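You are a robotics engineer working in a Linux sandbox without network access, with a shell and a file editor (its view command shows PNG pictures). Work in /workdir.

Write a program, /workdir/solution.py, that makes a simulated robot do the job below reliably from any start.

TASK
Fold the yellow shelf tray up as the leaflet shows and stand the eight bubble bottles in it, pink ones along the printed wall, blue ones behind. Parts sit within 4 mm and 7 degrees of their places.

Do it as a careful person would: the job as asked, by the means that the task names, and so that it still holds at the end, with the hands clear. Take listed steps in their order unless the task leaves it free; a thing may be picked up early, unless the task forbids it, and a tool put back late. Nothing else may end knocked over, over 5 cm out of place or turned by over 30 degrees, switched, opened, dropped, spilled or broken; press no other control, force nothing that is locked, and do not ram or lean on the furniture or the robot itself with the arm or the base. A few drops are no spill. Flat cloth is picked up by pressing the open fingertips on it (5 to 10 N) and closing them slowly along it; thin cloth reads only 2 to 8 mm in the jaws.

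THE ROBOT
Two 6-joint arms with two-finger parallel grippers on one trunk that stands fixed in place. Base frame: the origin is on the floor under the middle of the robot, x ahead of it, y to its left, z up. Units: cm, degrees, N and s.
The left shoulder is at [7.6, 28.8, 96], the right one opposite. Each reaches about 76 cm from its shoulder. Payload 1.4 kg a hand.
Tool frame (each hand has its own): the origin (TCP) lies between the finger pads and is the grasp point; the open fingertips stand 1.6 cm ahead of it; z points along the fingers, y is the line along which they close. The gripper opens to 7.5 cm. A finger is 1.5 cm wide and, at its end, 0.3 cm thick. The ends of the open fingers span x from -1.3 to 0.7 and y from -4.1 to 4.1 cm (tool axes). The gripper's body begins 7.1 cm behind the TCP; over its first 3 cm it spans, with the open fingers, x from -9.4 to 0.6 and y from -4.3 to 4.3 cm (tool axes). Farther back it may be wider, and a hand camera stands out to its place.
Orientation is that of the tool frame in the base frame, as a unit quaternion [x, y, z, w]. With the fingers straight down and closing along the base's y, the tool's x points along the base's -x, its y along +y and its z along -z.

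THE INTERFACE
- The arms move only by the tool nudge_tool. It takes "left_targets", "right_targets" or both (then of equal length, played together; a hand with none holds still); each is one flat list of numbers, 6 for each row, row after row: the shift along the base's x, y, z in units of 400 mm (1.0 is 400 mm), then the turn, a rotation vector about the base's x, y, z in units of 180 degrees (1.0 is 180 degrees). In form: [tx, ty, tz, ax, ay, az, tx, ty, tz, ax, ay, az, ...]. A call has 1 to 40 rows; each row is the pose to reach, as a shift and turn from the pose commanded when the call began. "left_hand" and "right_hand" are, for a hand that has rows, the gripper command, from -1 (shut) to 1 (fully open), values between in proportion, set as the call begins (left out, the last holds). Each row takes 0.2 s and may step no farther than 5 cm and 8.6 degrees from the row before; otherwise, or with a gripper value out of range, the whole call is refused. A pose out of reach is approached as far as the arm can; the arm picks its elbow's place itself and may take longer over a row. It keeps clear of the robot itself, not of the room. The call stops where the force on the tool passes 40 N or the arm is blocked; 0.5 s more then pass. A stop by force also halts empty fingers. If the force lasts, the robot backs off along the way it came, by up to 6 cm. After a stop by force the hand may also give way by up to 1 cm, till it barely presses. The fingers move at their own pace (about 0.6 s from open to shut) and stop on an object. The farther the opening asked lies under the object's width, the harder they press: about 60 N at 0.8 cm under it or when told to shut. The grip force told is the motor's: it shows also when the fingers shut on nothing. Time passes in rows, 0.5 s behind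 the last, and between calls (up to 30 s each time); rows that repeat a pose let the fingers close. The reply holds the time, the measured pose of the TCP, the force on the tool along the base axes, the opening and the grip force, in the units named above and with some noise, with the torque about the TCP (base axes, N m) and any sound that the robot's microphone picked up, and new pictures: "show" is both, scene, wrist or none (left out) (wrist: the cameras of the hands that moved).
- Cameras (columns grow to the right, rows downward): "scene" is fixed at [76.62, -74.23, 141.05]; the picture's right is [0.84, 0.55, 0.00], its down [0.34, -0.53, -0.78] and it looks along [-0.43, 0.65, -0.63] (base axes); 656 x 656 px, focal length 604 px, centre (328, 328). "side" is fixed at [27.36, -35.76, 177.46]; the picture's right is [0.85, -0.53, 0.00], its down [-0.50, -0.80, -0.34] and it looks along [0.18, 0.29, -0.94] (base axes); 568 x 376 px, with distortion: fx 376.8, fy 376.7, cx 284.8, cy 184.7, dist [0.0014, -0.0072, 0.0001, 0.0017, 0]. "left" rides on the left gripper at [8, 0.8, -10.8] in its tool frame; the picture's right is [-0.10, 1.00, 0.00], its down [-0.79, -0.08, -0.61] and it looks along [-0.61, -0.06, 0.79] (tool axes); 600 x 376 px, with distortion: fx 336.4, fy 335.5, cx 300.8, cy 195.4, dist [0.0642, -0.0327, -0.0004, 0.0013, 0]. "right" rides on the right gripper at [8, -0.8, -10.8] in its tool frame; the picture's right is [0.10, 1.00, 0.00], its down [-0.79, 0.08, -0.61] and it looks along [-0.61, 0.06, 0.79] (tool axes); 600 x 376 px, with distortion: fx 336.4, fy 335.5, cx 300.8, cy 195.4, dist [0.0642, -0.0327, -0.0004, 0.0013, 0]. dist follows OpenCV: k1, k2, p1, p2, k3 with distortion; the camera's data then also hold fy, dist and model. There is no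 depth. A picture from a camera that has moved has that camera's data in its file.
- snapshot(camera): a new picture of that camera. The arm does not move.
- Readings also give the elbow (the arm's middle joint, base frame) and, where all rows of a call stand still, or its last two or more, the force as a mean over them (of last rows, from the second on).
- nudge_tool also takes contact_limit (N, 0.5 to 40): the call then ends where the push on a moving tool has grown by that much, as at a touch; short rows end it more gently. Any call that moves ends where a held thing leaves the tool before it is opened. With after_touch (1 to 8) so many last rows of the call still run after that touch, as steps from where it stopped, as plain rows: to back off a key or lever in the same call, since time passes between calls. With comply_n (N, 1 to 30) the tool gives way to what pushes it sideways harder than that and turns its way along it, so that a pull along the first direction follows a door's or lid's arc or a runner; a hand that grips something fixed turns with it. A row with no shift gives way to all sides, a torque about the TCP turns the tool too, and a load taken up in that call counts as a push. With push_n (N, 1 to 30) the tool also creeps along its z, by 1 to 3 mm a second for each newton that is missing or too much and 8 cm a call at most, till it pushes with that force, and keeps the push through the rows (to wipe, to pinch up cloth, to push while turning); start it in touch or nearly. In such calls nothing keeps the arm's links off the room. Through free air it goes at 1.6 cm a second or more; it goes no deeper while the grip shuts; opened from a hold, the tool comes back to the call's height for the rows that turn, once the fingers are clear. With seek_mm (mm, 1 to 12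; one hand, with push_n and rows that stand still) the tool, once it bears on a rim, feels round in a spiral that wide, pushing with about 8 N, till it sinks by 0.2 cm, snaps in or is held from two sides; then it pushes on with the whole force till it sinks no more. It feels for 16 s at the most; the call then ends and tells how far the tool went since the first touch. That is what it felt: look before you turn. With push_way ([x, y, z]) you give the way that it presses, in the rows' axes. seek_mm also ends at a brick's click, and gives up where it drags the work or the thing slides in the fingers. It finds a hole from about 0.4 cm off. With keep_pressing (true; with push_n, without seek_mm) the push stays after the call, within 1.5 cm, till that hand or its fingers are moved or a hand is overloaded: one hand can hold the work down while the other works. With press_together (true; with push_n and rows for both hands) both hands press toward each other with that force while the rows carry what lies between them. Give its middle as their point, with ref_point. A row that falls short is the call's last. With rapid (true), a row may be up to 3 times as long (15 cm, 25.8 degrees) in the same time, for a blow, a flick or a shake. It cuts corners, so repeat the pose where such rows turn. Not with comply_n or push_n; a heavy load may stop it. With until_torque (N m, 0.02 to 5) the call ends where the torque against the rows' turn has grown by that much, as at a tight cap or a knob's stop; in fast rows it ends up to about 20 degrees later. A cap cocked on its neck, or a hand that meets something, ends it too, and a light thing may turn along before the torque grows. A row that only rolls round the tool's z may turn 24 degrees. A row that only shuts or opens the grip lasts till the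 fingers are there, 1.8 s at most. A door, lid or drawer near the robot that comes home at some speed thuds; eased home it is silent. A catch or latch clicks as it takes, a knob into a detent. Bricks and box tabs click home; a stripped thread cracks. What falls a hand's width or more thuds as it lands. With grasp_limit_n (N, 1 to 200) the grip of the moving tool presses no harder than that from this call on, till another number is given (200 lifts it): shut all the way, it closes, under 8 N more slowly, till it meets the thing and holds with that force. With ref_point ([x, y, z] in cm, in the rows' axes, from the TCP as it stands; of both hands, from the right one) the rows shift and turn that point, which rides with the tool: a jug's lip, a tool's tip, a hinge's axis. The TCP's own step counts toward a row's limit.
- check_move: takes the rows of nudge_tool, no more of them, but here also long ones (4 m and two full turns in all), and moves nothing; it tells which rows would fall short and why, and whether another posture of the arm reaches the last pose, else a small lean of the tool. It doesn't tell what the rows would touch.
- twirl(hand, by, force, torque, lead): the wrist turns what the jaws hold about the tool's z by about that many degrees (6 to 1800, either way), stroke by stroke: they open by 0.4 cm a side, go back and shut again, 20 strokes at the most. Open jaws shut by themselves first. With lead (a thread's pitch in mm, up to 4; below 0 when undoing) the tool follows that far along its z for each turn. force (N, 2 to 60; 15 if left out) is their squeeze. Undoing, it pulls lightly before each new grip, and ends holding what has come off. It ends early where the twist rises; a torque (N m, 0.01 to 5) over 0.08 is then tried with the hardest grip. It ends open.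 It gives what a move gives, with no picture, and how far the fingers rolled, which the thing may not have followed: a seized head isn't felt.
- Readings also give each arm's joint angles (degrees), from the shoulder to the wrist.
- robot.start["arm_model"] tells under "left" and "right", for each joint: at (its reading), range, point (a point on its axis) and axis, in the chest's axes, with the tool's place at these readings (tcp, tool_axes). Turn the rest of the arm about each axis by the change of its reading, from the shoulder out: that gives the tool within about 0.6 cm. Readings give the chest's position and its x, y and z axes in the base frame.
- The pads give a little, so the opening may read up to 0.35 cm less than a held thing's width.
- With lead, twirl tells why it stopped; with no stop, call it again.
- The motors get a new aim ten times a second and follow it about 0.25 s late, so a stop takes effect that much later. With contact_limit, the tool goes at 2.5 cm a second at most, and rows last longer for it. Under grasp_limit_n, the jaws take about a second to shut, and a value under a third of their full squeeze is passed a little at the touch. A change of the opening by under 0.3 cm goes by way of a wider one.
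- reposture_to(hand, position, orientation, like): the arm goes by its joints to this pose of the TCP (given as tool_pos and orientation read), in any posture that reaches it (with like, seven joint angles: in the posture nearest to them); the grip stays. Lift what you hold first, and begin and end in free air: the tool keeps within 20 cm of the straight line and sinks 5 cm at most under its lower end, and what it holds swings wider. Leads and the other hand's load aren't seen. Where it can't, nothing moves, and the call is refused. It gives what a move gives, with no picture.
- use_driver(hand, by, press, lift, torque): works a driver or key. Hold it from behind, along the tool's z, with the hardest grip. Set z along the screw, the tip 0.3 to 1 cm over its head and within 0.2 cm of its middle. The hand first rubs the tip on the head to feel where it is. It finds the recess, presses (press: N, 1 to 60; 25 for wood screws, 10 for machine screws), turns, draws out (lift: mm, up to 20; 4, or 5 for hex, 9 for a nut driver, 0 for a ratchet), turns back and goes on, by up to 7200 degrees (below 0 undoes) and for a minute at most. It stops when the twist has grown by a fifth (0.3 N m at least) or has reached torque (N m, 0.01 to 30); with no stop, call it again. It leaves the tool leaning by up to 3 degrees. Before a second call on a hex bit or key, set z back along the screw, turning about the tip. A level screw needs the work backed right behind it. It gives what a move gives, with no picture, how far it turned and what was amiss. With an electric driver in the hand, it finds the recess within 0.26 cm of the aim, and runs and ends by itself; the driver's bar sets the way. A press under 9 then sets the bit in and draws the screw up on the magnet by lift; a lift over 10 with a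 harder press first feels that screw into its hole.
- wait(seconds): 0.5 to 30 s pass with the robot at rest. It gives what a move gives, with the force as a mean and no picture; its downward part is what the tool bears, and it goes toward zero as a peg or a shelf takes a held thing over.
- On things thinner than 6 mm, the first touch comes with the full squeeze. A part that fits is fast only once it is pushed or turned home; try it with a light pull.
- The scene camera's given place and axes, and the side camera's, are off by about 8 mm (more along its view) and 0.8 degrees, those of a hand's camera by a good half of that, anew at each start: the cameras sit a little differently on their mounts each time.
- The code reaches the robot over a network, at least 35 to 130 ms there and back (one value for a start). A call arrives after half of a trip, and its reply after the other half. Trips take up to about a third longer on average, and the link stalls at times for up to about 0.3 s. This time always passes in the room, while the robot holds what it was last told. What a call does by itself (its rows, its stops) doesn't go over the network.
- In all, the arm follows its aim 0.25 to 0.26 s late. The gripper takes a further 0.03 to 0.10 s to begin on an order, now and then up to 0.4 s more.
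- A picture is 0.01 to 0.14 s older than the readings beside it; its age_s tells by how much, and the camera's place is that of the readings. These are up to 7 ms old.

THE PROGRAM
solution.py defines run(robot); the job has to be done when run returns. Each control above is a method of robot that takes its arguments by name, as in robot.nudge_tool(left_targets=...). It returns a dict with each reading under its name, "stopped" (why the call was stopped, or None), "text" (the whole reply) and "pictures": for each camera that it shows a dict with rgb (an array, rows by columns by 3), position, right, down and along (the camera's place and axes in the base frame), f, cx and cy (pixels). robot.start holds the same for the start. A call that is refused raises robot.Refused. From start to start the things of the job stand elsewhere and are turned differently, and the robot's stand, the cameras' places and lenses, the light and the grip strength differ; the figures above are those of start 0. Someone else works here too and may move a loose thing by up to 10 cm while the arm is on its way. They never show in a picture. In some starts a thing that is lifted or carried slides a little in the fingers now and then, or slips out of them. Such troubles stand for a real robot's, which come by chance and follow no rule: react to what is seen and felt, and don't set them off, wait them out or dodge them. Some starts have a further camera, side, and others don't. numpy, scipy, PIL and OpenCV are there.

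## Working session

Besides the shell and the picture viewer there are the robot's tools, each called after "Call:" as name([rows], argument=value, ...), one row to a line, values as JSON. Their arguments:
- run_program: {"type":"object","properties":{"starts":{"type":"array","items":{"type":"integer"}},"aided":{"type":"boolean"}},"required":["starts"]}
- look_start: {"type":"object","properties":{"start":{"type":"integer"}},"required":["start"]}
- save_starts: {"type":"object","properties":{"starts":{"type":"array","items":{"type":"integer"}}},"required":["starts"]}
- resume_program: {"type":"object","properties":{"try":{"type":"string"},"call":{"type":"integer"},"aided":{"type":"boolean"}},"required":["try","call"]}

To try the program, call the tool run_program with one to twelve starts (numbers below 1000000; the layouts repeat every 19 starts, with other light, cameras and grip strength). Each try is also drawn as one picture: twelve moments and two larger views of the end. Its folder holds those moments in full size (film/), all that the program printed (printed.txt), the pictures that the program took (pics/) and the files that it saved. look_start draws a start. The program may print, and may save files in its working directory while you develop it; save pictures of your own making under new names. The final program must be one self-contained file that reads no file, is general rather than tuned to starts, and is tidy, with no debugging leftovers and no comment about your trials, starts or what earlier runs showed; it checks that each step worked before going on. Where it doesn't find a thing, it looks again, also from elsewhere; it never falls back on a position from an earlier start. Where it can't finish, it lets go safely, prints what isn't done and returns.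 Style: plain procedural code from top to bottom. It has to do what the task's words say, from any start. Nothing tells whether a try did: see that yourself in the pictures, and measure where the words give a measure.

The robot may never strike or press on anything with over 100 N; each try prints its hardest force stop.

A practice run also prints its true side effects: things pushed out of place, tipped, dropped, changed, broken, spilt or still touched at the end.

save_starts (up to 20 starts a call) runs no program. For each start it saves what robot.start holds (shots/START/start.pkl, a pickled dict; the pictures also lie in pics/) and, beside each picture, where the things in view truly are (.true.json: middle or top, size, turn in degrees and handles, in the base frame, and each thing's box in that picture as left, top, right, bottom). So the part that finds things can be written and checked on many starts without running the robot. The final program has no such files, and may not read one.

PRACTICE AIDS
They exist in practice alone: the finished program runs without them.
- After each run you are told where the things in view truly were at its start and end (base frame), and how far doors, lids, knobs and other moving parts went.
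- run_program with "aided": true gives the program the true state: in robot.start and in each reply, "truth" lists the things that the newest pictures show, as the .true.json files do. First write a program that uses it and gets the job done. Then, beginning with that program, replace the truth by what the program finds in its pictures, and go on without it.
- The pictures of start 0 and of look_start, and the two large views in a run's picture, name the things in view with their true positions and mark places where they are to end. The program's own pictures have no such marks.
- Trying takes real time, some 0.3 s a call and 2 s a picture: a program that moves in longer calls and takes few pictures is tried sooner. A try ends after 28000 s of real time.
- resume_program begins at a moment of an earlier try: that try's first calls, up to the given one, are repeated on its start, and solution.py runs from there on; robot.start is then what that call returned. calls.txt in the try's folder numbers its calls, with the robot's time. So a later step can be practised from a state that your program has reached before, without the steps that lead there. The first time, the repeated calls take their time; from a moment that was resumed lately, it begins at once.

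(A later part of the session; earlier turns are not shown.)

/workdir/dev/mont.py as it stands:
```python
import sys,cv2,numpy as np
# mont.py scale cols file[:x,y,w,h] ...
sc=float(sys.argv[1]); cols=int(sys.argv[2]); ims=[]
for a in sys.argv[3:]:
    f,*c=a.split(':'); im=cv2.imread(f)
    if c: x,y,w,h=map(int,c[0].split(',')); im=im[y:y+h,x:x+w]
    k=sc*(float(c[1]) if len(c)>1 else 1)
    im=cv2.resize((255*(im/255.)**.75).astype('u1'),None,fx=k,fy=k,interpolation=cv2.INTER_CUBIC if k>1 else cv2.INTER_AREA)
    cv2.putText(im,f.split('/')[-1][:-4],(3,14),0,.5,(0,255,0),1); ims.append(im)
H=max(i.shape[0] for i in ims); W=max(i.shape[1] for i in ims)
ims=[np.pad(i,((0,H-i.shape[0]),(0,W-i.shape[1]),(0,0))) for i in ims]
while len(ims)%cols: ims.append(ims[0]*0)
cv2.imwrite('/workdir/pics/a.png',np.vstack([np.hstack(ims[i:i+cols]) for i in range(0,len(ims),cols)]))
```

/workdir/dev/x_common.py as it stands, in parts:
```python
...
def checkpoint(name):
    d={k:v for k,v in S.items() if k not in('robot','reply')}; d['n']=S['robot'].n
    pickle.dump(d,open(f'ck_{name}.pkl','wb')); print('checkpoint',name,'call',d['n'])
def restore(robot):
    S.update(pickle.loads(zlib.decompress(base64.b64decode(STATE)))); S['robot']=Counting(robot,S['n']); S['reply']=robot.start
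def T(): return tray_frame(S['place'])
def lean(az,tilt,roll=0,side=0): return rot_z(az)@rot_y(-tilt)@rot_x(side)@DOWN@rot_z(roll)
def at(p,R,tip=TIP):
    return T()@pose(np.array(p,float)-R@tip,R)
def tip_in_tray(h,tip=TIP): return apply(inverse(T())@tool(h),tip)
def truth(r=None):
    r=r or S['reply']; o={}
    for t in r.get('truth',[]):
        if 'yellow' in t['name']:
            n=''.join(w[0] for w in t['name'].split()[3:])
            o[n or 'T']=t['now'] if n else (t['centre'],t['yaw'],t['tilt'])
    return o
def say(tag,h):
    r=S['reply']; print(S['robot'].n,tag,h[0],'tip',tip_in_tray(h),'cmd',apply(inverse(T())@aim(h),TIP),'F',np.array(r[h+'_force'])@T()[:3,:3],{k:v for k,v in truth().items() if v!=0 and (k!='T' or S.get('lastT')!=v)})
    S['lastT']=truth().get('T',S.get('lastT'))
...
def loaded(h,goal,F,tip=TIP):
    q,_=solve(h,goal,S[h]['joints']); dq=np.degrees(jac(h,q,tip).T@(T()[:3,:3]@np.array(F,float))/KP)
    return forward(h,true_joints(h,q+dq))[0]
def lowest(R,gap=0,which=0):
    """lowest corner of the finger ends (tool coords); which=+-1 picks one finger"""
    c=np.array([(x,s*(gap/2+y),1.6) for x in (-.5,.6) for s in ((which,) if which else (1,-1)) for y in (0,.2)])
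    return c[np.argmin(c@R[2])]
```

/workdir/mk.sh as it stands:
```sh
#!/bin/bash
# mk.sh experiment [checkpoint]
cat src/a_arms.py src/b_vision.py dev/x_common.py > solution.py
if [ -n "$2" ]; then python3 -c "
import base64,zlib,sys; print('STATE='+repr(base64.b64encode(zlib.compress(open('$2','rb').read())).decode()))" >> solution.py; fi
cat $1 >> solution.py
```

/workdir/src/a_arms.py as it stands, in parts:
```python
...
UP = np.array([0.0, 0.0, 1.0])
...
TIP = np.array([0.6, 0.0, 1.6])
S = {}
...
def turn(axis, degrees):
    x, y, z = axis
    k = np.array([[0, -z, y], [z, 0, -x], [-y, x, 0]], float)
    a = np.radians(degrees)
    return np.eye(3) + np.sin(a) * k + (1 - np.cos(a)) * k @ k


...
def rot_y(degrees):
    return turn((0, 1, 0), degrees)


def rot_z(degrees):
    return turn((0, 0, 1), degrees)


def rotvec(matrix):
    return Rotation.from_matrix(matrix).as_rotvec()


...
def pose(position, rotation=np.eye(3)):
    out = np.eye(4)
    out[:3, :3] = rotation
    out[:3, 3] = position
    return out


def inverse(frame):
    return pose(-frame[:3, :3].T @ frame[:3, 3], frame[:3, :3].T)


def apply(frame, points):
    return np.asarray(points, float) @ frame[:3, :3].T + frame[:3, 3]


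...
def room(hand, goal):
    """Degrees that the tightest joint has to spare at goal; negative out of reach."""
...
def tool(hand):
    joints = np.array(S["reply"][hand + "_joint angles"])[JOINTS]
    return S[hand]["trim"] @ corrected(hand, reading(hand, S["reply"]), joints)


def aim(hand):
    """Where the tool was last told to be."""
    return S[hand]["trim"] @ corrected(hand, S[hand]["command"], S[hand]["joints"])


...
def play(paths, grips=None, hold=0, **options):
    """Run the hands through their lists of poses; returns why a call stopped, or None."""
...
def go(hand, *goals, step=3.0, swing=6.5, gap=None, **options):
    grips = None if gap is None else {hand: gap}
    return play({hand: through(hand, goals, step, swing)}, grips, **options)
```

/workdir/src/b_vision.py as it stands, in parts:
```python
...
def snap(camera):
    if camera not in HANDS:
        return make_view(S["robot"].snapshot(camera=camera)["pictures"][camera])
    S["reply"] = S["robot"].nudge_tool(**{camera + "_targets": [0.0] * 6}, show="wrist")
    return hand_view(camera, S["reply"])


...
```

```bash
cd /workdir && head -28 runs/011_start12/printed.txt | sed "s/{'.*'fw'/{'fw'/" | cut -c1-170; python3 dev/mont.py 0.6 4 runs/011_start12/film/*0[4-9]*.png runs/011_start12/film/*1[01]*.png; ls runs/011_start12/film
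```

```text
22 hold l tip [-1.84  6.5  -0.64] cmd [-4.09  7.09 -1.84] F [-0.52  0.26 27.9 ] {'T': ([41.3, 5.9, 74.1], -96.0, 0)}
--- -1 taper 3 50.63190728175006
25 land r tip [-11.56  -8.47  -0.22] cmd [-11.41  -8.3   -0.38] F [-2.24 -3.2   6.7 ] {}
26 push r tip [-10.9   -8.54  -0.25] cmd [-9.32 -8.23 -0.19] F [-5.1  -1.34  6.6 ] {}
27 lift r tip [-10.55  -8.48  -0.08] cmd [-9.2  -7.93  0.34] F [-1.39 -0.12 -1.1 ] {'fw': 0.5, 'lfe': 0.1}
28 lift r tip [-10.53  -8.46   0.1 ] cmd [-9.16 -7.93  0.68] F [-2.24  0.41 -2.3 ] {'fw': 2.6, 'lfe': 0.1}
29 lift r tip [-9.37 -8.14  1.13] cmd [-9.02 -7.94  1.35] F [-0.51  1.26 -0.7 ] {'fw': 1.0, 'lfe': 0.1}
--- -1 taper 6 50.63190728175006
31 land r tip [-11.48  -8.5   -0.23] cmd [-11.41  -8.3   -0.38] F [-2.03 -3.28  6.5 ] {'fw': 1.0}
32 push r tip [-10.42  -8.65  -0.21] cmd [-7.98 -8.18  0.07] F [-6.73 -2.28  6.7 ] {'fw': 0.8, 'lfe': 0.1}
33 lift r tip [-10.23  -8.68  -0.08] cmd [-7.86 -7.89  0.6 ] F [-4.33  0.13 -0.3 ] {'fw': 1.2, 'lfe': 0.1}
34 lift r tip [-10.11  -8.68   0.18] cmd [-7.83 -7.89  0.94] F [-3.66  0.59 -2.2 ] {'fw': 3.8, 'lfe': 0.1}
35 lift r tip [-8.16 -8.07  1.34] cmd [-7.69 -7.9   1.61] F [-0.09  1.   -1.2 ] {'fw': 0.9, 'lfe': 0.1}
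--- -1 taper 9 50.63190728175006
37 land r tip [-11.41  -8.46  -0.24] cmd [-11.41  -8.3   -0.38] F [-1.14 -3.11  6.4 ] {'fw': 0.9, 'lfe': 0.1}
38 push r tip [-9.52 -8.53 -0.14] cmd [-6.66 -8.16  0.39] F [-9.17 -1.89  5.5 ] {'T': ([41.8, 5.9, 74.1], -94.0, 0), 'lfe': 0.1}
39 lift r tip [-9.18 -8.53  0.02] cmd [-6.54 -7.87  0.93] F [-5.25  0.36 -1.1 ] {'fw': 0.9, 'lfe': 0.1}
40 lift r tip [-7.25 -8.1   0.81] cmd [-6.5  -7.88  1.27] F [-0.28 -0.22 -1.2 ] {'fw': 1.0, 'lfe': 0.1, 'row': 0.3}
41 lift r tip [-6.51 -7.71  1.78] cmd [-6.37 -7.89  1.94] F [ 0.42 -0.26 -1.8 ] {'fw': 1.0, 'lfe': 0.1, 'row': 0.3}
42 off r tip [-11.43  -7.56   8.1 ] cmd [-12.  -8.   8.] F [ 0.8   0.07 -0.4 ] {'fw': 1.0}
{'fw': 1.0, 'lwt': -0.0, 'lbe': 0.0, 'bw': 0.0, 'rfe': 0.0}
44 hold l tip [-1.08  6.34 -0.41] cmd [-1.45  7.01 -1.44] F [-5.76  0.51 29.2 ] {'fw': 1.0}
--- 1 taper 3 54.50466935318828
47 land r tip [10.99 -8.23 -0.11] cmd [11.15 -8.32 -0.54] F [-1.87 -1.66  4.3 ] {'fw': 1.0, 'row': 0.3}
48 push r tip [10.72 -8.08 -0.09] cmd [ 9.02 -8.23 -0.71] F [ 6.07 -1.69  6.3 ] {'fw': 1.0, 'bw': -0.1, 'row': 0.3}
49 lift r tip [10.22 -7.91  0.02] cmd [ 9.15 -7.91 -0.04] F [0.48 0.24 0.2 ] {'fw': 1.0, 'row': 0.3}
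50 lift r tip [ 9.63 -7.94  0.12] cmd [ 9.12 -7.91  0.31] F [ 0.15  0.61 -0.2 ] {'fw': 1.0}
51 lift r tip [ 9.19 -7.96  0.66] cmd [ 8.98 -7.91  0.98] F [ 1.98  1.47 -1.  ] {'fw': 1.0}
00_29s.png
01_35s.png
02_42s.png
03_47s.png
04_53s.png
05_67s.png
06_72s.png
07_83s.png
08_91s.png
09_97s.png
10_107s.png
11_107s.png
```

```bash
cd /workdir && python3 - <<'EOF'
import re
s=open('dev/x_common.py').read()
s=s.replace("""{k:v for k,v in truth().items() if v!=0 and (k!='T' or S.get('lastT')!=v)})""","""'g',r[h+'_finger_gap'],r[h+'_grasp_force'],' '.join(f'{k}={v}' for k,v in truth().items() if (abs(v)>.4 if k!='T' else S.get('lastT')!=v)))""")
s=s.replace("def say(tag,h):","def say(tag,h,tip=TIP):").replace("'tip',tip_in_tray(h),'cmd',apply(inverse(T())@aim(h),TIP),'F',np.array(r[h+'_force'])@T()[:3,:3]","'tip',tip_in_tray(h,tip),'F',(np.array(r[h+'_force'])@T()[:3,:3]).round(0)")
s+='''
def about(p,axis,deg):
    W=turn(axis,deg); p=np.array(p,float); return T()@pose(p-W@p,W)@inverse(T())
def scene(h='left'):
    S['reply']=S['robot'].nudge_tool(**{h+'_targets':[0.]*6},show='scene')
'''
open('dev/x_common.py','w').write(s)
EOF
cat > dev/e4.py <<'EOF'
def run(robot):
    restore(robot); scene()
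    h='right'; y=-4; sx=1
    R=rot_y(sx*1.5)@lean(90,30)
    for Sq,top in ((8,12),(12,24),(12,40)):
        g=6.6; inner=np.array([.6,sx*g/2,1.6]); outer=inner*[1,-1,1]
        go(h,at((sx*4.6,y,6),R,inner),at((sx*4.6,y,1),R,inner),gap=g,hold=1); say('above',h,inner)
        G=at((sx*4.6,y,0),R,inner)
        go(h,loaded(h,G,(0,0,-20),inner*[1,.7,1]),step=.4,hold=1); say('press',h,inner); print('   outer',tip_in_tray(h,outer))
        go(h,aim(h),gap=0,grasp_limit_n=Sq,hold=4); g=S['reply'][h+'_finger_gap']; inner=np.array([.6,sx*g/2,1.6]); say('shut',h,inner)
        p=tip_in_tray(h,inner); p[2]=0; G=at(p,R,inner)
        for th in range(4,top+1,4):
            go(h,loaded(h,about(p,(0,-sx,0),th)@G,(0,0,-20),inner),step=.4,swing=2); 
            if th in(4,8,12,20,32,top): say(f'roll{th}',h,inner)
        snap('scene'); snap(h)
        go(h,aim(h),gap=7.5,hold=3); say('open',h,inner)
        go(h,pose((0,0,6))@aim(h)); scene(); say('off',h)
EOF
./mk.sh dev/e4.py runs/005_start12/ck_survey.pkl
```

```text
(no output)
```

Call:
resume_program(try="005_start12", call=19, aided=true)

```text
start 12: the program ran to its end; ended at 99 s after 44 calls; force stops 1, the hardest at 40 N; side effects: none; picture: runs/012_start12/film.png
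truly, at the start (base frame, cm): yellow shelf tray middle [41.3, 5.9, 74.1], turned -96.0 degrees; small bubble bottle middle [30.9, 36.8, 79.9], turned -14.0 degrees; small bubble bottle middle [32.9, -22.4, 79.9], turned -9.0 degrees; small bubble bottle middle [32.3, 43.9, 79.9], turned 5.0 degrees; small bubble bottle middle [36.4, -37.4, 79.9], turned 78.0 degrees; small bubble bottle middle [43.8, -26.0, 79.9], turned 88.0 degrees; small bubble bottle middle [38.5, 32.4, 79.9], turned 24.0 degrees; small bubble bottle middle [57.7, -31.5, 79.9], turned -5.0 degrees; small bubble bottle middle [56.7, 45.2, 79.9], turned 160.0 degrees; yellow shelf tray left front ear middle [35.0, 19.3, 74.1], turned to -0.0 degrees (shut 90.0, open 0.0); yellow shelf tray right front ear middle [32.2, -5.7, 74.1], turned to 0.0 degrees (shut 90.0, open 0.0); yellow shelf tray right inner wall middle [39.2, -12.5, 74.1], turned to -0.0 degrees (shut 90.0, open 0.0); yellow shelf tray right wall top middle [39.5, -9.8, 74.1], turned to -0.0 degrees (shut 90.0, open 0.0); yellow shelf tray left outer wall middle [42.8, 18.9, 74.1], turned to 0.0 degrees (shut 90.0, open 0.0); yellow shelf tray left wall top middle [43.1, 21.6, 74.1], turned to -0.0 degrees (shut 90.0, open 0.0); yellow shelf tray right outer wall middle [39.8, -7.0, 74.1], turned to 0.0 degrees (shut 90.0, open 0.0)
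truly, at the end (base frame, cm): yellow shelf tray middle [40.8, 4.8, 74.1], turned -99.0 degrees; small bubble bottle middle [30.9, 36.8, 79.9], turned -14.0 degrees; small bubble bottle middle [32.9, -22.4, 79.9], turned -9.0 degrees; small bubble bottle middle [32.3, 43.9, 79.9], turned 5.0 degrees; small bubble bottle middle [36.4, -37.4, 79.9], turned 78.0 degrees; small bubble bottle middle [43.8, -26.0, 79.9], turned 88.0 degrees; small bubble bottle middle [38.5, 32.4, 79.9], turned 24.0 degrees; small bubble bottle middle [57.7, -31.5, 79.9], turned -5.0 degrees; small bubble bottle middle [56.7, 45.2, 79.9], turned 160.0 degrees; yellow shelf tray right outer wall middle [38.9, -8.1, 74.2], turned to 0.1 degrees (shut 90.0, open 0.0); yellow shelf tray right back ear middle [46.6, -8.8, 74.2], turned to 0.6 degrees (shut 90.0, open 0.0); yellow shelf tray back wall middle [48.6, 3.6, 74.2], turned to 0.2 degrees (shut 90.0, open 0.0); yellow shelf tray right wall top middle [38.5, -10.8, 74.2], turned to -0.0 degrees (shut 90.0, open 0.0); yellow shelf tray right inner wall middle [38.1, -13.5, 74.2], turned to -0.0 degrees (shut 90.0, open 0.0); yellow shelf tray right front ear middle [31.3, -6.5, 74.2], turned to 0.0 degrees (shut 90.0, open 0.0); yellow shelf tray front wall middle [33.0, 6.0, 74.2], turned to 0.0 degrees (shut 90.0, open 0.0)
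truly, parts that move: yellow shelf tray left front ear turns from 90 (shut) to 0 (open) degrees: -0 at the start, -0 to -0 on the way, -0 at the end; yellow shelf tray right front ear turns from 90 (shut) to 0 (open) degrees: 0 at the start, 0 to 0 on the way, 0 at the end; yellow shelf tray right inner wall turns from 90 (shut) to 0 (open) degrees: -0 at the start, -0 to -0 on the way, -0 at the end; yellow shelf tray right wall top turns from 90 (shut) to 0 (open) degrees: -0 at the start, -0 to -0 on the way, -0 at the end; yellow shelf tray left outer wall turns from 90 (shut) to 0 (open) degrees: 0 at the start, 0 to 0 on the way, 0 at the end; yellow shelf tray left wall top turns from 90 (shut) to 0 (open) degrees: -0 at the start, -0 to -0 on the way, -0 at the end; yellow shelf tray right outer wall turns from 90 (shut) to 0 (open) degrees: 0 at the start, 0 to 0.9 on the way, 0.1 at the end; yellow shelf tray left inner wall turns from 90 (shut) to 0 (open) degrees: -0 at the start, -0 to -0 on the way, -0 at the end
6.62 0.3 
   outer [10.92 -5.17 -0.74]
23 shut r tip [ 4.7  -5.13 -0.56] F [ 0. -2. 25.] g 5.51 8.3 T=([41.6, 5.9, 74.1], -96.0, 0)
24 roll4 r tip [ 4.69 -5.16 -0.44] F [ 2. -1. 22.] g 5.48 7.3 bw=4.8
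25 roll8 r tip [ 4.6  -5.21 -0.4 ] F [ 1. -1. 22.] g 5.48 6.8 bw=9.4
26 roll12 r tip [ 4.19 -5.29 -0.5 ] F [-1. -0. 22.] g 4.03 0.0 T=([41.7, 5.9, 74.1], -96.0, 0)
29 open r tip [ 5.67 -5.49 -0.34] F [ 2. -1. 21.] g 7.44 0.1 T=([41.9, 5.8, 74.1], -96.0, 0)
31 off r tip [ 5.49 -8.14  3.53] F [ 1.  0. -1.] g 7.47 0.1 T=([41.3, 5.5, 74.1], -97.0, 0)
32 above r tip [ 4.46 -4.21  1.21] F [ 1. -1.  0.] g 6.59 0.1 
33 press r tip [ 4.26 -4.83 -0.47] F [-0. -1. 24.] g 6.59 0.3 
   outer [10.86 -4.86 -0.69]
34 shut r tip [ 4.66 -4.74 -0.46] F [-1. -1. 24.] g 5.66 12.6 T=([41.6, 5.5, 74.1], -97.0, 0) rbe=0.6 row=0.9
35 roll4 r tip [ 4.5  -4.78 -0.41] F [ 1.  0. 20.] g 5.62 12.0 bw=5.1 rbe=0.6 row=0.9
36 roll8 r tip [ 4.45 -4.79 -0.4 ] F [ 1. -0. 20.] g 5.62 10.4 bw=9.4 rbe=0.6 row=0.9
37 roll12 r tip [ 4.34 -4.84 -0.43] F [-0. -1. 22.] g 5.4 0.0 rbe=0.6 row=0.9
39 roll20 r tip [ 2.94 -5.13 -1.  ] F [-6. -2. 20.] g 0.22 0.1 T=([42.1, 5.4, 74.1], -96.0, 0) rbe=0.6 row=0.6
40 roll24 r tip [ 2.9  -5.16 -1.2 ] F [-4. -1. 20.] g 0.0 44.7 T=([42.2, 5.4, 74.1], -96.0, 0) rbe=0.6 row=0.7
43 open r tip [ 5.69 -5.1  -0.18] F [ 2. -2. 19.] g 7.4 0.0 rbe=0.6 row=0.7
45 off r tip [ 4.26 -7.9   3.49] F [-0. -0. -1.] g 7.47 0.0 T=([41.1, 5.0, 74.1], -98.0, 0) rbe=0.6
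46 above r tip [ 4.62 -4.29  1.03] F [-3. -2. -0.] g 6.59 0.0 rbe=0.6
47 press r tip [ 4.18 -4.98 -0.54] F [-1. -1. 25.] g 6.59 0.5 rbe=0.6
   outer [10.77 -5.   -0.77]
  STOP call 48 stopped in row 1 (right hand): the force on the tool passed its limit at 40 N (the readings are from after the stop); the commanded pose is now the measured one
48 shut r tip [ 4.45 -4.66 -0.07] F [-1. -2.  5.] g 6.18 0.1 rbe=0.6
49 roll4 r tip [ 4.17 -4.96 -0.53] F [-2. -1. 24.] g 6.18 0.5 rbe=0.6
50 roll8 r tip [ 4.06 -5.03 -0.58] F [-1. -2. 25.] g 6.18 0.0 rbe=0.6
51 roll12 r tip [ 3.96 -5.08 -0.62] F [-2. -3. 26.] g 6.14 0.1 rbe=0.6
53 roll20 r tip [ 3.78 -5.2  -0.8 ] F [-3. -4. 27.] g 6.14 0.1 rbe=0.6
56 roll32 r tip [ 3.63 -5.29 -1.  ] F [-6. -5. 28.] g 6.1 0.0 T=([41.2, 5.0, 74.1], -98.0, 0) rbe=0.6
58 roll40 r tip [ 3.78 -5.33 -1.  ] F [-9. -6. 30.] g 6.1 0.0 rbe=0.6
61 open r tip [ 4.26 -5.3  -0.65] F [-8. -7. 31.] g 7.36 0.1 rbe=0.6
63 off r tip [ 3.   -7.98  2.58] F [ 1.  1. -1.] g 7.47 0.1 T=([40.8, 4.8, 74.1], -99.0, 0) rbe=0.6
```

```bash
cd /workdir && cat > dev/e4.py <<'EOF'
def run(robot):
    restore(robot); scene()
    h='right'; y=-4; sx=1
    for Sq,top,tilt in ((12,24,30),(12,40,30),(12,40,22)):
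        R=rot_y(sx*1.)@lean(90,tilt)
        g=6.4; inner=np.array([.6,sx*g/2,1.6]); outer=inner*[1,-1,1]
        go(h,at((sx*4.7,y,6),R,inner),at((sx*4.7,y,1),R,inner),gap=g,hold=1)
        G=at((sx*4.7,y,0),R,inner)
        go(h,loaded(h,G,(0,0,-14),inner*[1,.7,1]),step=.4,hold=1); say('press',h,inner)
        go(h,aim(h),gap=0,grasp_limit_n=Sq,hold=2); g=S['reply'][h+'_finger_gap']; inner=np.array([.6,sx*g/2,1.6]); say('shut',h,inner)
        p=tip_in_tray(h,inner); p[2]=0; G=at(p,R,inner)
        play({h:[loaded(h,about(p,(0,-sx,0),th)@G,(0,0,-18),inner) for th in range(8,top+1,8)]}); say(f'roll{top}',h,inner)
        snap('scene'); snap(h); scene(); say('wait',h,inner)
        go(h,aim(h),gap=7.5,hold=3); say('open',h,inner)
        go(h,pose((0,0,6))@aim(h)); scene(); say('off',h)
        t=truth()
        if 'T' in t: S['place']=np.array([*t['T'][0][:2],t['T'][1]+90])+[-.1,0,0]
EOF
./mk.sh dev/e4.py runs/005_start12/ck_survey.pkl
```

```text
(no output)
```

Call:
resume_program(try="005_start12", call=19, aided=true)

```text
start 12: the program ran to its end; ended at 90 s after 31 calls; force stops 0; side effects: none; picture: runs/013_start12/film.png
truly, at the start (base frame, cm): yellow shelf tray middle [41.3, 5.9, 74.1], turned -96.0 degrees; small bubble bottle middle [30.9, 36.8, 79.9], turned -14.0 degrees; small bubble bottle middle [32.9, -22.4, 79.9], turned -9.0 degrees; small bubble bottle middle [32.3, 43.9, 79.9], turned 5.0 degrees; small bubble bottle middle [36.4, -37.4, 79.9], turned 78.0 degrees; small bubble bottle middle [43.8, -26.0, 79.9], turned 88.0 degrees; small bubble bottle middle [38.5, 32.4, 79.9], turned 24.0 degrees; small bubble bottle middle [57.7, -31.5, 79.9], turned -5.0 degrees; small bubble bottle middle [56.7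, 45.2, 79.9], turned 160.0 degrees; yellow shelf tray left front ear middle [35.0, 19.3, 74.1], turned to -0.0 degrees (shut 90.0, open 0.0); yellow shelf tray right front ear middle [32.2, -5.7, 74.1], turned to 0.0 degrees (shut 90.0, open 0.0); yellow shelf tray right inner wall middle [39.2, -12.5, 74.1], turned to -0.0 degrees (shut 90.0, open 0.0); yellow shelf tray right wall top middle [39.5, -9.8, 74.1], turned to -0.0 degrees (shut 90.0, open 0.0); yellow shelf tray left outer wall middle [42.8, 18.9, 74.1], turned to 0.0 degrees (shut 90.0, open 0.0); yellow shelf tray left wall top middle [43.1, 21.6, 74.1], turned to -0.0 degrees (shut 90.0, open 0.0); yellow shelf tray right outer wall middle [39.8, -7.0, 74.1], turned to 0.0 degrees (shut 90.0, open 0.0)
truly, at the end (base frame, cm): yellow shelf tray middle [40.5, 5.2, 74.2], turned -98.0 degrees; small bubble bottle middle [30.9, 36.8, 79.9], turned -14.0 degrees; small bubble bottle middle [32.9, -22.4, 79.9], turned -9.0 degrees; small bubble bottle middle [32.3, 43.9, 79.9], turned 5.0 degrees; small bubble bottle middle [36.4, -37.4, 79.9], turned 78.0 degrees; small bubble bottle middle [43.8, -26.0, 79.9], turned 88.0 degrees; small bubble bottle middle [38.5, 32.4, 79.9], turned 24.0 degrees; small bubble bottle middle [57.7, -31.5, 79.9], turned -5.0 degrees; small bubble bottle middle [56.7, 45.2, 79.9], turned 160.0 degrees; yellow shelf tray right outer wall middle [38.6, -7.7, 74.2], turned to 0.0 degrees (shut 90.0, open 0.0); yellow shelf tray right back ear middle [46.4, -8.4, 74.2], turned to 0.1 degrees (shut 90.0, open 0.0); yellow shelf tray back wall middle [48.3, 4.0, 74.2], turned to 0.2 degrees (shut 90.0, open 0.0); yellow shelf tray right wall top middle [38.2, -10.5, 74.2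], turned to -0.0 degrees (shut 90.0, open 0.0); yellow shelf tray right inner wall middle [37.8, -13.2, 74.2], turned to -0.0 degrees (shut 90.0, open 0.0); yellow shelf tray right front ear middle [31.0, -6.1, 74.2], turned to 0.2 degrees (shut 90.0, open 0.0); yellow shelf tray front wall middle [32.7, 6.3, 74.1], turned to -0.0 degrees (shut 90.0, open 0.0)
truly, parts that move: yellow shelf tray left front ear turns from 90 (shut) to 0 (open) degrees: -0 at the start, -0 to -0 on the way, -0 at the end; yellow shelf tray right front ear turns from 90 (shut) to 0 (open) degrees: 0 at the start, 0 to 0.2 on the way, 0.2 at the end; yellow shelf tray right inner wall turns from 90 (shut) to 0 (open) degrees: -0 at the start, -0 to -0 on the way, -0 at the end; yellow shelf tray right wall top turns from 90 (shut) to 0 (open) degrees: -0 at the start, -0 to -0 on the way, -0 at the end; yellow shelf tray left outer wall turns from 90 (shut) to 0 (open) degrees: 0 at the start, 0 to 0 on the way, 0 at the end; yellow shelf tray left wall top turns from 90 (shut) to 0 (open) degrees: -0 at the start, -0 to -0 on the way, -0 at the end; yellow shelf tray right outer wall turns from 90 (shut) to 0 (open) degrees: 0 at the start, 0 to 0.3 on the way, 0 at the end; yellow shelf tray left inner wall turns from 90 (shut) to 0 (open) degrees: -0 at the start, -0 to -0 on the way, -0 at the end
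22 press r tip [ 4.43 -4.93 -0.3 ] F [ 1. -2. 20.] g 6.4 0.0 T=([41.3, 5.9, 74.1], -96.0, 0)
23 shut r tip [ 5.09 -4.88 -0.31] F [ 1. -1. 18.] g 5.0 8.8 T=([41.4, 5.9, 74.2], -96.0, 0) bw=1.1
24 roll24 r tip [ 4.33 -5.21 -0.62] F [-4. -3. 23.] g 3.37 0.1 T=([41.5, 5.9, 74.2], -96.0, 0)
27 wait r tip [ 3.75 -5.43 -1.08] F [-3.  0. 14.] g 0.0 16.8 T=([42.2, 5.9, 74.2], -96.0, 0) bw=0.5
28 open r tip [ 6.54 -5.32  0.03] F [ 2. -3. 18.] g 7.36 0.1 T=([42.1, 5.9, 74.2], -96.0, 0) bw=0.5
30 off r tip [ 4.64 -7.87  3.5 ] F [-0. -0. -1.] g 7.47 0.0 T=([41.0, 5.6, 74.1], -98.0, 0) bw=0.5
32 press r tip [ 4.3  -4.84 -0.3 ] F [ 2. -2. 19.] g 6.47 0.2 bw=0.5
33 shut r tip [ 4.42 -4.81 -0.31] F [-0. -1. 18.] g 5.96 7.5 T=([41.0, 5.6, 74.1], -97.0, 0) bw=0.6
34 roll40 r tip [ 3.32 -5.06 -1.35] F [-0.  0. 11.] g 2.18 0.1 T=([41.1, 5.6, 74.1], -97.0, 0)
37 wait r tip [ 2.86 -5.43 -1.87] F [-1.  0.  8.] g 0.0 11.1 T=([41.1, 5.5, 74.2], -97.0, 0)
38 open r tip [ 5.18 -5.    0.01] F [ 2. -3. 17.] g 7.4 0.1 T=([41.1, 5.5, 74.1], -97.0, 0)
40 off r tip [ 3.4  -7.55  3.39] F [ 1.  1. -1.] g 7.51 0.1 T=([40.9, 5.4, 74.2], -98.0, 0)
42 press r tip [ 4.3  -4.68 -0.27] F [ 1.  0. 17.] g 6.44 0.2 T=([40.9, 5.4, 74.1], -98.0, 0)
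43 shut r tip [ 4.49 -4.68 -0.27] F [-1. -0. 16.] g 5.99 7.2 
44 roll40 r tip [ 3.32 -5.02 -0.86] F [-6. -2. 22.] g 4.03 0.0 T=([41.0, 5.4, 74.1], -98.0, 0)
47 wait r tip [ 2.6  -5.04 -1.7 ] F [-2.  1.  8.] g 0.0 0.1 T=([41.4, 5.3, 74.1], -97.0, 0)
48 open r tip [ 5.01 -4.97  0.08] F [-1. -3. 22.] g 7.33 0.0 
50 off r tip [ 3.46 -6.72  3.98] F [ 0. -0. -1.] g 7.47 0.1 T=([40.5, 5.2, 74.2], -98.0, 0)
```

```bash
cd /workdir && cat > dev/e4.py <<'EOF'
def trick(h,p0,out,R,Sq,angles,press=16,g=6.4):
    out=np.array(out,float); axis=np.cross(out,UP); R=turn(axis,-1)@R
    sg=-np.sign(R[:,1]@out)
    inner=np.array([.6,sg*g/2,1.6])
    go(h,at((*p0,6),R,inner),at((*p0,1),R,inner),gap=g,hold=1)
    G=at((*p0,0),R,inner)
    go(h,loaded(h,G,(0,0,-press+3),inner*[1,.7,1]),step=.4,hold=1); say('press',h,inner)
    go(h,aim(h),gap=0,grasp_limit_n=Sq,hold=5); g=S['reply'][h+'_finger_gap']; inner=np.array([.6,sg*g/2,1.6]); say('shut',h,inner)
    p=tip_in_tray(h,inner); p[2]=0; G=at(p,R,inner)
    for th in angles:
        go(h,loaded(h,about(p,axis,th)@G,(0,0,-press),inner),step=1,swing=4); say(f'roll{th}',h,inner)
        if S['reply'][h+'_grasp_force']<1: break
    snap('scene'); snap(h)
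    go(h,aim(h),gap=7.5,hold=3); say('open',h,inner)
    go(h,pose((0,0,7))@aim(h)); scene(); say('off',h)
    t=truth()
    if 'T' in t: S['place']=np.array([*t['T'][0][:2],t['T'][1]+90])+[-.1,0,0]
def run(robot):
    restore(robot); scene()
    h='right'
    trick(h,(-7.3,-9.5),(0,-1,0),lean(0,5),8,(4,8,12,16,24,32,40))
    trick(h,(4.7,-4),(1,0,0),lean(90,25),12,(5,5,5,5,7,7,7,9,9,9,11,13,15),press=24)
EOF
./mk.sh dev/e4.py runs/005_start12/ck_survey.pkl
```

```text
(no output)
```

Call:
resume_program(try="005_start12", call=19, aided=true)

```text
start 12: the program ran to its end; ended at 66 s after 21 calls; force stops 1, the hardest at 40 N; side effects: none; picture: runs/014_start12/film.png
truly, at the start (base frame, cm): yellow shelf tray middle [41.3, 5.9, 74.1], turned -96.0 degrees; small bubble bottle middle [30.9, 36.8, 79.9], turned -14.0 degrees; small bubble bottle middle [32.9, -22.4, 79.9], turned -9.0 degrees; small bubble bottle middle [32.3, 43.9, 79.9], turned 5.0 degrees; small bubble bottle middle [36.4, -37.4, 79.9], turned 78.0 degrees; small bubble bottle middle [43.8, -26.0, 79.9], turned 88.0 degrees; small bubble bottle middle [38.5, 32.4, 79.9], turned 24.0 degrees; small bubble bottle middle [57.7, -31.5, 79.9], turned -5.0 degrees; small bubble bottle middle [56.7, 45.2, 79.9], turned 160.0 degrees; yellow shelf tray left front ear middle [35.0, 19.3, 74.1], turned to -0.0 degrees (shut 90.0, open 0.0); yellow shelf tray right front ear middle [32.2, -5.7, 74.1], turned to 0.0 degrees (shut 90.0, open 0.0); yellow shelf tray right inner wall middle [39.2, -12.5, 74.1], turned to -0.0 degrees (shut 90.0, open 0.0); yellow shelf tray right wall top middle [39.5, -9.8, 74.1], turned to -0.0 degrees (shut 90.0, open 0.0);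 yellow shelf tray left outer wall middle [42.8, 18.9, 74.1], turned to 0.0 degrees (shut 90.0, open 0.0); yellow shelf tray left wall top middle [43.1, 21.6, 74.1], turned to -0.0 degrees (shut 90.0, open 0.0); yellow shelf tray right outer wall middle [39.8, -7.0, 74.1], turned to 0.0 degrees (shut 90.0, open 0.0)
truly, at the end (base frame, cm): yellow shelf tray middle [41.2, 4.7, 74.1], turned -97.0 degrees; small bubble bottle middle [30.9, 36.8, 79.9], turned -14.0 degrees; small bubble bottle middle [32.9, -22.4, 79.9], turned -9.0 degrees; small bubble bottle middle [32.3, 43.9, 79.9], turned 5.0 degrees; small bubble bottle middle [36.4, -37.4, 79.9], turned 78.0 degrees; small bubble bottle middle [43.8, -26.0, 79.9], turned 88.0 degrees; small bubble bottle middle [38.5, 32.4, 79.9], turned 24.0 degrees; small bubble bottle middle [57.7, -31.5, 79.9], turned -5.0 degrees; small bubble bottle middle [56.7, 45.2, 79.9], turned 160.0 degrees; yellow shelf tray right back ear middle [47.4, -8.6, 74.2], turned to 0.0 degrees (shut 90.0, open 0.0); yellow shelf tray right outer wall middle [39.7, -8.2, 74.2], turned to 0.2 degrees (shut 90.0, open 0.0); yellow shelf tray back wall middle [49.0, 3.8, 74.2], turned to 0.4 degrees (shut 90.0, open 0.0); yellow shelf tray right wall top middle [39.3, -10.9, 74.2], turned to -0.0 degrees (shut 90.0, open 0.0); yellow shelf tray right inner wall middle [39.0, -13.7, 74.2], turned to -0.0 degrees (shut 90.0, open 0.0); yellow shelf tray right front ear middle [32.0, -6.8, 74.2], turned to 0.7 degrees (shut 90.0, open 0.0); yellow shelf tray front wall middle [33.3, 5.6, 74.1], turned to -0.0 degrees (shut 90.0, open 0.0)
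truly, parts that move: yellow shelf tray left front ear turns from 90 (shut) to 0 (open) degrees: -0 at the start, -0 to -0 on the way, -0 at the end; yellow shelf tray right front ear turns from 90 (shut) to 0 (open) degrees: 0 at the start, 0 to 7.2 on the way, 0.7 at the end; yellow shelf tray right inner wall turns from 90 (shut) to 0 (open) degrees: -0 at the start, -0 to -0 on the way, -0 at the end; yellow shelf tray right wall top turns from 90 (shut) to 0 (open) degrees: -0 at the start, -0 to -0 on the way, -0 at the end; yellow shelf tray left outer wall turns from 90 (shut) to 0 (open) degrees: 0 at the start, 0 to 0 on the way, 0 at the end; yellow shelf tray left wall top turns from 90 (shut) to 0 (open) degrees: -0 at the start, -0 to -0 on the way, -0 at the end; yellow shelf tray right outer wall turns from 90 (shut) to 0 (open) degrees: 0 at the start, 0 to 0.2 on the way, 0.2 at the end; yellow shelf tray left inner wall turns from 90 (shut) to 0 (open) degrees: -0 at the start, -0 to -0 on the way, -0 at the end
22 press r tip [ -7.51 -10.19  -0.15] F [ 1. -2. 18.] g 6.36 0.0 T=([41.3, 5.9, 74.2], -96.0, 0)
23 shut r tip [ -7.36 -10.49  -0.16] F [-1. -1. 13.] g 5.0 9.2 T=([41.3, 5.8, 74.2], -97.0, 0)
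24 roll4 r tip [ -7.44 -10.39  -0.16] F [-1. -0. 15.] g 5.0 8.4 rfe=3.3
25 roll8 r tip [ -7.43 -10.32  -0.14] F [-0. -1. 16.] g 5.0 7.8 rfe=7.2
26 roll12 r tip [-7.25 -9.9  -0.26] F [-1.  0. 13.] g 2.96 0.0 T=([41.3, 5.4, 74.2], -96.0, 0) rfe=0.7
29 open r tip [ -7.44 -12.27   0.18] F [ 3. -2. 23.] g 7.4 0.0 T=([41.3, 4.8, 74.2], -96.0, 0) rfe=0.7
31 off r tip [ -6.85 -13.35   6.31] F [-1. -0. -1.] g 7.47 0.1 T=([41.3, 4.9, 74.1], -96.0, 0) rfe=0.7
33 press r tip [ 4.25 -4.85 -0.41] F [-1. -2. 24.] g 6.47 0.4 rfe=0.7
  STOP call 34 stopped in row 1 (right hand): the force on the tool passed its limit at 40 N (the readings are from after the stop); the commanded pose is now the measured one
34 shut r tip [ 4.31 -4.63 -0.06] F [-2. -2.  4.] g 6.14 3.7 rfe=0.7
35 roll5 r tip [ 3.97 -5.01 -0.63] F [ 1. -1. 28.] g 6.33 0.1 T=([41.3, 5.0, 74.1], -96.0, 0) rfe=0.7
38 open r tip [ 4.49 -5.03 -0.61] F [ 0. -1. 28.] g 7.47 0.0 rfe=0.7
40 off r tip [ 6.34 -7.5   4.02] F [ 2.  1. -1.] g 7.51 0.0 T=([41.2, 4.7, 74.1], -97.0, 0) rfe=0.7
```

```bash
cd /workdir && cat > dev/e4.py <<'EOF'
def ang(h,R0,axis): return np.degrees(rotvec((inverse(T())@tool(h))[:3,:3]@R0.T)@axis)
def trick(h,p0,out,R,Sq,angles,press=16,g=6.4,reseat=False,key='bw'):
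    out=np.array(out,float); axis=np.cross(out,UP); R0=R; R=turn(axis,-1)@R
    sg=-np.sign(R[:,1]@out)
    inner=np.array([.6,sg*g/2,1.6])
    go(h,at((*p0,6),R,inner),at((*p0,1),R,inner),gap=g,hold=1)
    G=at((*p0,0),R,inner)
    go(h,loaded(h,G,(0,0,-press+5),inner*[1,.7,1]),step=.4,hold=1)
    go(h,aim(h),gap=0,grasp_limit_n=Sq,hold=5); g=S['reply'][h+'_finger_gap']; inner=np.array([.6,sg*g/2,1.6]); say('shut',h,inner)
    p=tip_in_tray(h,inner); p[2]=0; G=at(p,R,inner)
    if reseat:
        go(h,aim(h),gap=g+.35,hold=2); say('ease',h,inner)
        go(h,loaded(h,about(p,axis,-3)@G,(0,0,-press),inner*[1,0,1]),step=1,hold=2); say('seat',h,inner)
        go(h,aim(h),gap=0,grasp_limit_n=Sq,hold=5); say('shut',h,inner)
    o=[]
    for th in angles:
        go(h,loaded(h,about(p,axis,th)@G,(0,0,-press),inner),step=1,swing=4); r=S['reply']
        o.append(f"{th}:{ang(h,R0,axis):.1f}/{truth().get(key)}/{r[h+'_grasp_force']}/{r[h+'_finger_gap']}")
        if S['reply'][h+'_grasp_force']<1: break
    print(' '.join(o))
    go(h,pose((0,0,1))@aim(h),gap=7.5,hold=3); say('open',h,inner)
    go(h,pose((0,0,7))@aim(h)); scene(); say('off',h)
    t=truth()
    if 'T' in t: S['place']=np.array([*t['T'][0][:2],t['T'][1]+90])+[-.1,0,0]
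def run(robot):
    restore(robot); scene()
    h='right'
    trick(h,(4.7,-4),(1,0,0),lean(90,25),7,(2,4,5,5,5,5,5,5,5,5,6,7,8,9,10,11,12,13,14,16))
    trick(h,(4.7,-4),(1,0,0),lean(90,25),7,(2,4,6,8,10,12,14,16,20,24,28,32,36,40),reseat=True)
    trick(h,(4.7,-4),(1,0,0),lean(90,25),4,(2,4,6,8,10,12,14,16,20,24,28,32,36,40),reseat=True)
EOF
./mk.sh dev/e4.py runs/005_start12/ck_survey.pkl
```

```text
(no output)
```

Call:
resume_program(try="005_start12", call=19, aided=true)

```text
start 12: the program ran to its end; ended at 115 s after 46 calls; force stops 0; side effects: none; picture: runs/015_start12/film.png
truly, at the start (base frame, cm): yellow shelf tray middle [41.3, 5.9, 74.1], turned -96.0 degrees; small bubble bottle middle [30.9, 36.8, 79.9], turned -14.0 degrees; small bubble bottle middle [32.9, -22.4, 79.9], turned -9.0 degrees; small bubble bottle middle [32.3, 43.9, 79.9], turned 5.0 degrees; small bubble bottle middle [36.4, -37.4, 79.9], turned 78.0 degrees; small bubble bottle middle [43.8, -26.0, 79.9], turned 88.0 degrees; small bubble bottle middle [38.5, 32.4, 79.9], turned 24.0 degrees; small bubble bottle middle [57.7, -31.5, 79.9], turned -5.0 degrees; small bubble bottle middle [56.7, 45.2, 79.9], turned 160.0 degrees; yellow shelf tray left front ear middle [35.0, 19.3, 74.1], turned to -0.0 degrees (shut 90.0, open 0.0); yellow shelf tray right front ear middle [32.2, -5.7, 74.1], turned to 0.0 degrees (shut 90.0, open 0.0); yellow shelf tray right inner wall middle [39.2, -12.5, 74.1], turned to -0.0 degrees (shut 90.0, open 0.0); yellow shelf tray right wall top middle [39.5, -9.8, 74.1], turned to -0.0 degrees (shut 90.0, open 0.0); yellow shelf tray left outer wall middle [42.8, 18.9, 74.1], turned to 0.0 degrees (shut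 90.0, open 0.0); yellow shelf tray left wall top middle [43.1, 21.6, 74.1], turned to -0.0 degrees (shut 90.0, open 0.0); yellow shelf tray right outer wall middle [39.8, -7.0, 74.1], turned to 0.0 degrees (shut 90.0, open 0.0)
truly, at the end (base frame, cm): yellow shelf tray middle [40.7, 5.4, 74.1], turned -98.0 degrees; small bubble bottle middle [30.9, 36.8, 79.9], turned -14.0 degrees; small bubble bottle middle [32.9, -22.4, 79.9], turned -9.0 degrees; small bubble bottle middle [32.3, 43.9, 79.9], turned 5.0 degrees; small bubble bottle middle [36.4, -37.4, 79.9], turned 78.0 degrees; small bubble bottle middle [43.8, -26.0, 79.9], turned 88.0 degrees; small bubble bottle middle [38.5, 32.4, 79.9], turned 24.0 degrees; small bubble bottle middle [57.7, -31.5, 79.9], turned -5.0 degrees; small bubble bottle middle [56.7, 45.2, 79.9], turned 160.0 degrees; yellow shelf tray right back ear middle [46.8, -8.0, 74.2], turned to 0.1 degrees (shut 90.0, open 0.0); yellow shelf tray back wall middle [48.6, 4.4, 74.2], turned to 0.6 degrees (shut 90.0, open 0.0); yellow shelf tray right outer wall middle [39.0, -7.5, 74.2], turned to 0.1 degrees (shut 90.0, open 0.0); yellow shelf tray right wall top middle [38.6, -10.2, 74.2], turned to -0.0 degrees (shut 90.0, open 0.0); yellow shelf tray right inner wall middle [38.3, -12.9, 74.2], turned to -0.0 degrees (shut 90.0, open 0.0); yellow shelf tray right front ear middle [31.4, -6.0, 74.2], turned to 0.0 degrees (shut 90.0, open 0.0); yellow shelf tray front wall middle [32.9, 6.5, 74.2], turned to 0.0 degrees (shut 90.0, open 0.0)
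truly, parts that move: yellow shelf tray left front ear turns from 90 (shut) to 0 (open) degrees: -0 at the start, -0 to -0 on the way, -0 at the end; yellow shelf tray right front ear turns from 90 (shut) to 0 (open) degrees: 0 at the start, 0 to 0 on the way, 0 at the end; yellow shelf tray right inner wall turns from 90 (shut) to 0 (open) degrees: -0 at the start, -0 to -0 on the way, -0 at the end; yellow shelf tray right wall top turns from 90 (shut) to 0 (open) degrees: -0 at the start, -0 to -0 on the way, -0 at the end; yellow shelf tray left outer wall turns from 90 (shut) to 0 (open) degrees: 0 at the start, 0 to 0 on the way, 0 at the end; yellow shelf tray left wall top turns from 90 (shut) to 0 (open) degrees: -0 at the start, -0 to -0 on the way, -0 at the end; yellow shelf tray right outer wall turns from 90 (shut) to 0 (open) degrees: 0 at the start, 0 to 0.3 on the way, 0.1 at the end; yellow shelf tray left inner wall turns from 90 (shut) to 0 (open) degrees: -0 at the start, -0 to -0 on the way, -0 at the end
23 shut r tip [ 4.58 -4.68 -0.22] F [ 1. -0. 14.] g 5.59 5.1 T=([41.4, 5.9, 74.1], -96.0, 0)
2:0.3/2.9/4.3/5.59 4:2.1/5.0/4.1/5.59 5:3.3/6.3/8.5/5.33 5:3.3/6.4/9.1/5.33 5:3.3/6.4/8.7/5.33 5:3.3/6.4/8.9/5.33 5:3.5/6.4/8.5/5.33 5:3.5/6.4/8.1/5.33 5:3.4/6.4/8.8/5.33 5:3.4/6.4/8.3/5.33 6:4.4/7.5/8.8/5.33 7:5.5/8.7/8.2/5.33 8:6.5/9.8/7.9/5.33 9:6.6/0.1/0.1/3.37
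38 open r tip [ 5.54 -4.88  0.09] F [3. 2. 6.] g 7.47 0.1 
40 off r tip [ 6.06 -6.61  6.11] F [ 0. -1. -1.] g 7.51 0.2 T=([41.1, 5.8, 74.1], -97.0, 0)
43 shut r tip [ 4.45 -4.63 -0.2 ] F [ 1. -1. 14.] g 6.03 5.3 T=([41.2, 5.8, 74.1], -97.0, 0)
44 ease r tip [ 4.57 -4.63 -0.2 ] F [-2. -2. 12.] g 6.36 0.2 
45 seat r tip [ 4.71 -4.91 -0.28] F [-5. -2. 19.] g 6.33 0.1 
46 shut r tip [ 5.03 -4.73 -0.3 ] F [-0. -0. 18.] g 4.88 7.4 T=([41.3, 5.7, 74.2], -97.0, 0)
2:1.9/4.8/6.3/4.88 4:4.0/7.0/5.9/4.88 6:6.1/8.8/5.8/4.88 8:7.0/0.1/0.0/2.77
51 open r tip [ 5.69 -4.93  0.07] F [3. 2. 6.] g 7.47 0.0 T=([41.1, 5.7, 74.2], -97.0, 0)
53 off r tip [ 6.65 -6.72  6.17] F [ 1.  0. -1.] g 7.51 0.1 T=([40.8, 5.6, 74.1], -97.0, 0)
56 shut r tip [ 4.47 -4.68 -0.23] F [ 1. -1. 14.] g 5.92 6.2 T=([40.9, 5.6, 74.1], -97.0, 0)
57 ease r tip [ 4.61 -4.64 -0.21] F [ 1. -0. 14.] g 6.33 0.2 T=([40.8, 5.6, 74.1], -97.0, 0)
58 seat r tip [ 4.75 -4.98 -0.31] F [-2.  0. 21.] g 6.29 0.0 
59 shut r tip [ 5.05 -4.78 -0.28] F [-1. -1. 17.] g 5.0 3.6 T=([41.1, 5.6, 74.2], -97.0, 0)
2:1.7/4.6/2.9/5.0 4:3.7/5.9/3.5/5.0 6:5.4/0.6/0.1/3.77
63 open r tip [ 5.9  -4.86  0.02] F [2. 1. 6.] g 7.44 0.1 T=([41.0, 5.5, 74.2], -97.0, 0) bw=0.6
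65 off r tip [ 6.77 -6.59  6.31] F [-1. -1.  0.] g 7.47 0.0 T=([40.7, 5.4, 74.1], -98.0, 0) bw=0.6
```

```bash
cd /workdir && cat > dev/e5.py <<'EOF'
def prise(h,p0,out,R,Sq,th,press=16,g=6.2):
    out=np.array(out,float); axis=np.cross(out,UP); R0=R; R=turn(axis,-1)@R
    sg=-np.sign(R[:,1]@out)
    inner=np.array([.6,sg*g/2,1.6])
    go(h,at((*p0,6),R,inner),at((*p0,1),R,inner),gap=g,hold=1)
    G=at((*p0,0),R,inner)
    go(h,loaded(h,G,(0,0,-press+5),inner*[1,.7,1]),step=.4,hold=1)
    go(h,aim(h),gap=0,grasp_limit_n=Sq,hold=6); g=S['reply'][h+'_finger_gap']; inner=np.array([.6,sg*g/2,1.6]); say('shut',h,inner)
    p=tip_in_tray(h,inner); p[2]=0; G=at(p,R,inner)
    go(h,loaded(h,about(p,axis,th)@G,(0,0,-press),inner),step=1,swing=2); say('roll',h,inner)
def run(robot):
    restore(robot); scene()
    L=lean(0,45)@rot_z(90); 
    if (L@[1,0,0])[1]<0: L=lean(0,45)@rot_z(-90)
    g=3; tip=lowest(L,g); tip[0]=0; y=8
    print(tip,room('left',at((-11.5,y,0),L,tip)))
    go('left',at((-11.8,y,10),L,tip),at((-11.8,y,1),L,tip),gap=g,hold=1); say('above','left',tip)
    go('left',at((-11.5,y,-.1),L,tip),step=.4,hold=1); say('land','left',tip)
    prise('right',(-4.7,-7),(-1,0,0),lean(90,20),9,5)
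    go('left',at((-9.6,y,.05),L,tip),step=.4,hold=1); say('under','left',tip)
    go('left',at((-9.3,y,.8),L,tip),step=.4,hold=1); say('under','left',tip)
    h='right'; go(h,pose((0,0,2))@aim(h),gap=7.5,hold=1); go(h,pose((0,0,5))@aim(h)); say('off',h)
    RH=lean(80,28); go(h,at((0,-4,5),RH),at((0,-4,1),RH),gap=0,grasp_limit_n=200); go(h,loaded(h,at((0,-4,0),RH),(0,0,-20)),step=.4,hold=1); say('hold',h)
    checkpoint('under'); scene()
    h='left'
    def arc(a,r=4): return at((-5.5-r*np.cos(np.radians(a)),y,r*np.sin(np.radians(a))+.0),L,tip)
    for a in (20,30,45,30,15,45,60,75,90,60,30,90,120,90,60,45,120,145,120,90,60):
        cur=S.get('a',10); S['a']=a
        go(h,*[arc(b) for b in np.linspace(cur,a,5)[1:]],hold=2); say(f'arc{a}',h,tip)
    snap('scene')
EOF
./mk.sh dev/e5.py runs/005_start12/ck_survey.pkl
```

```text
(no output)
```

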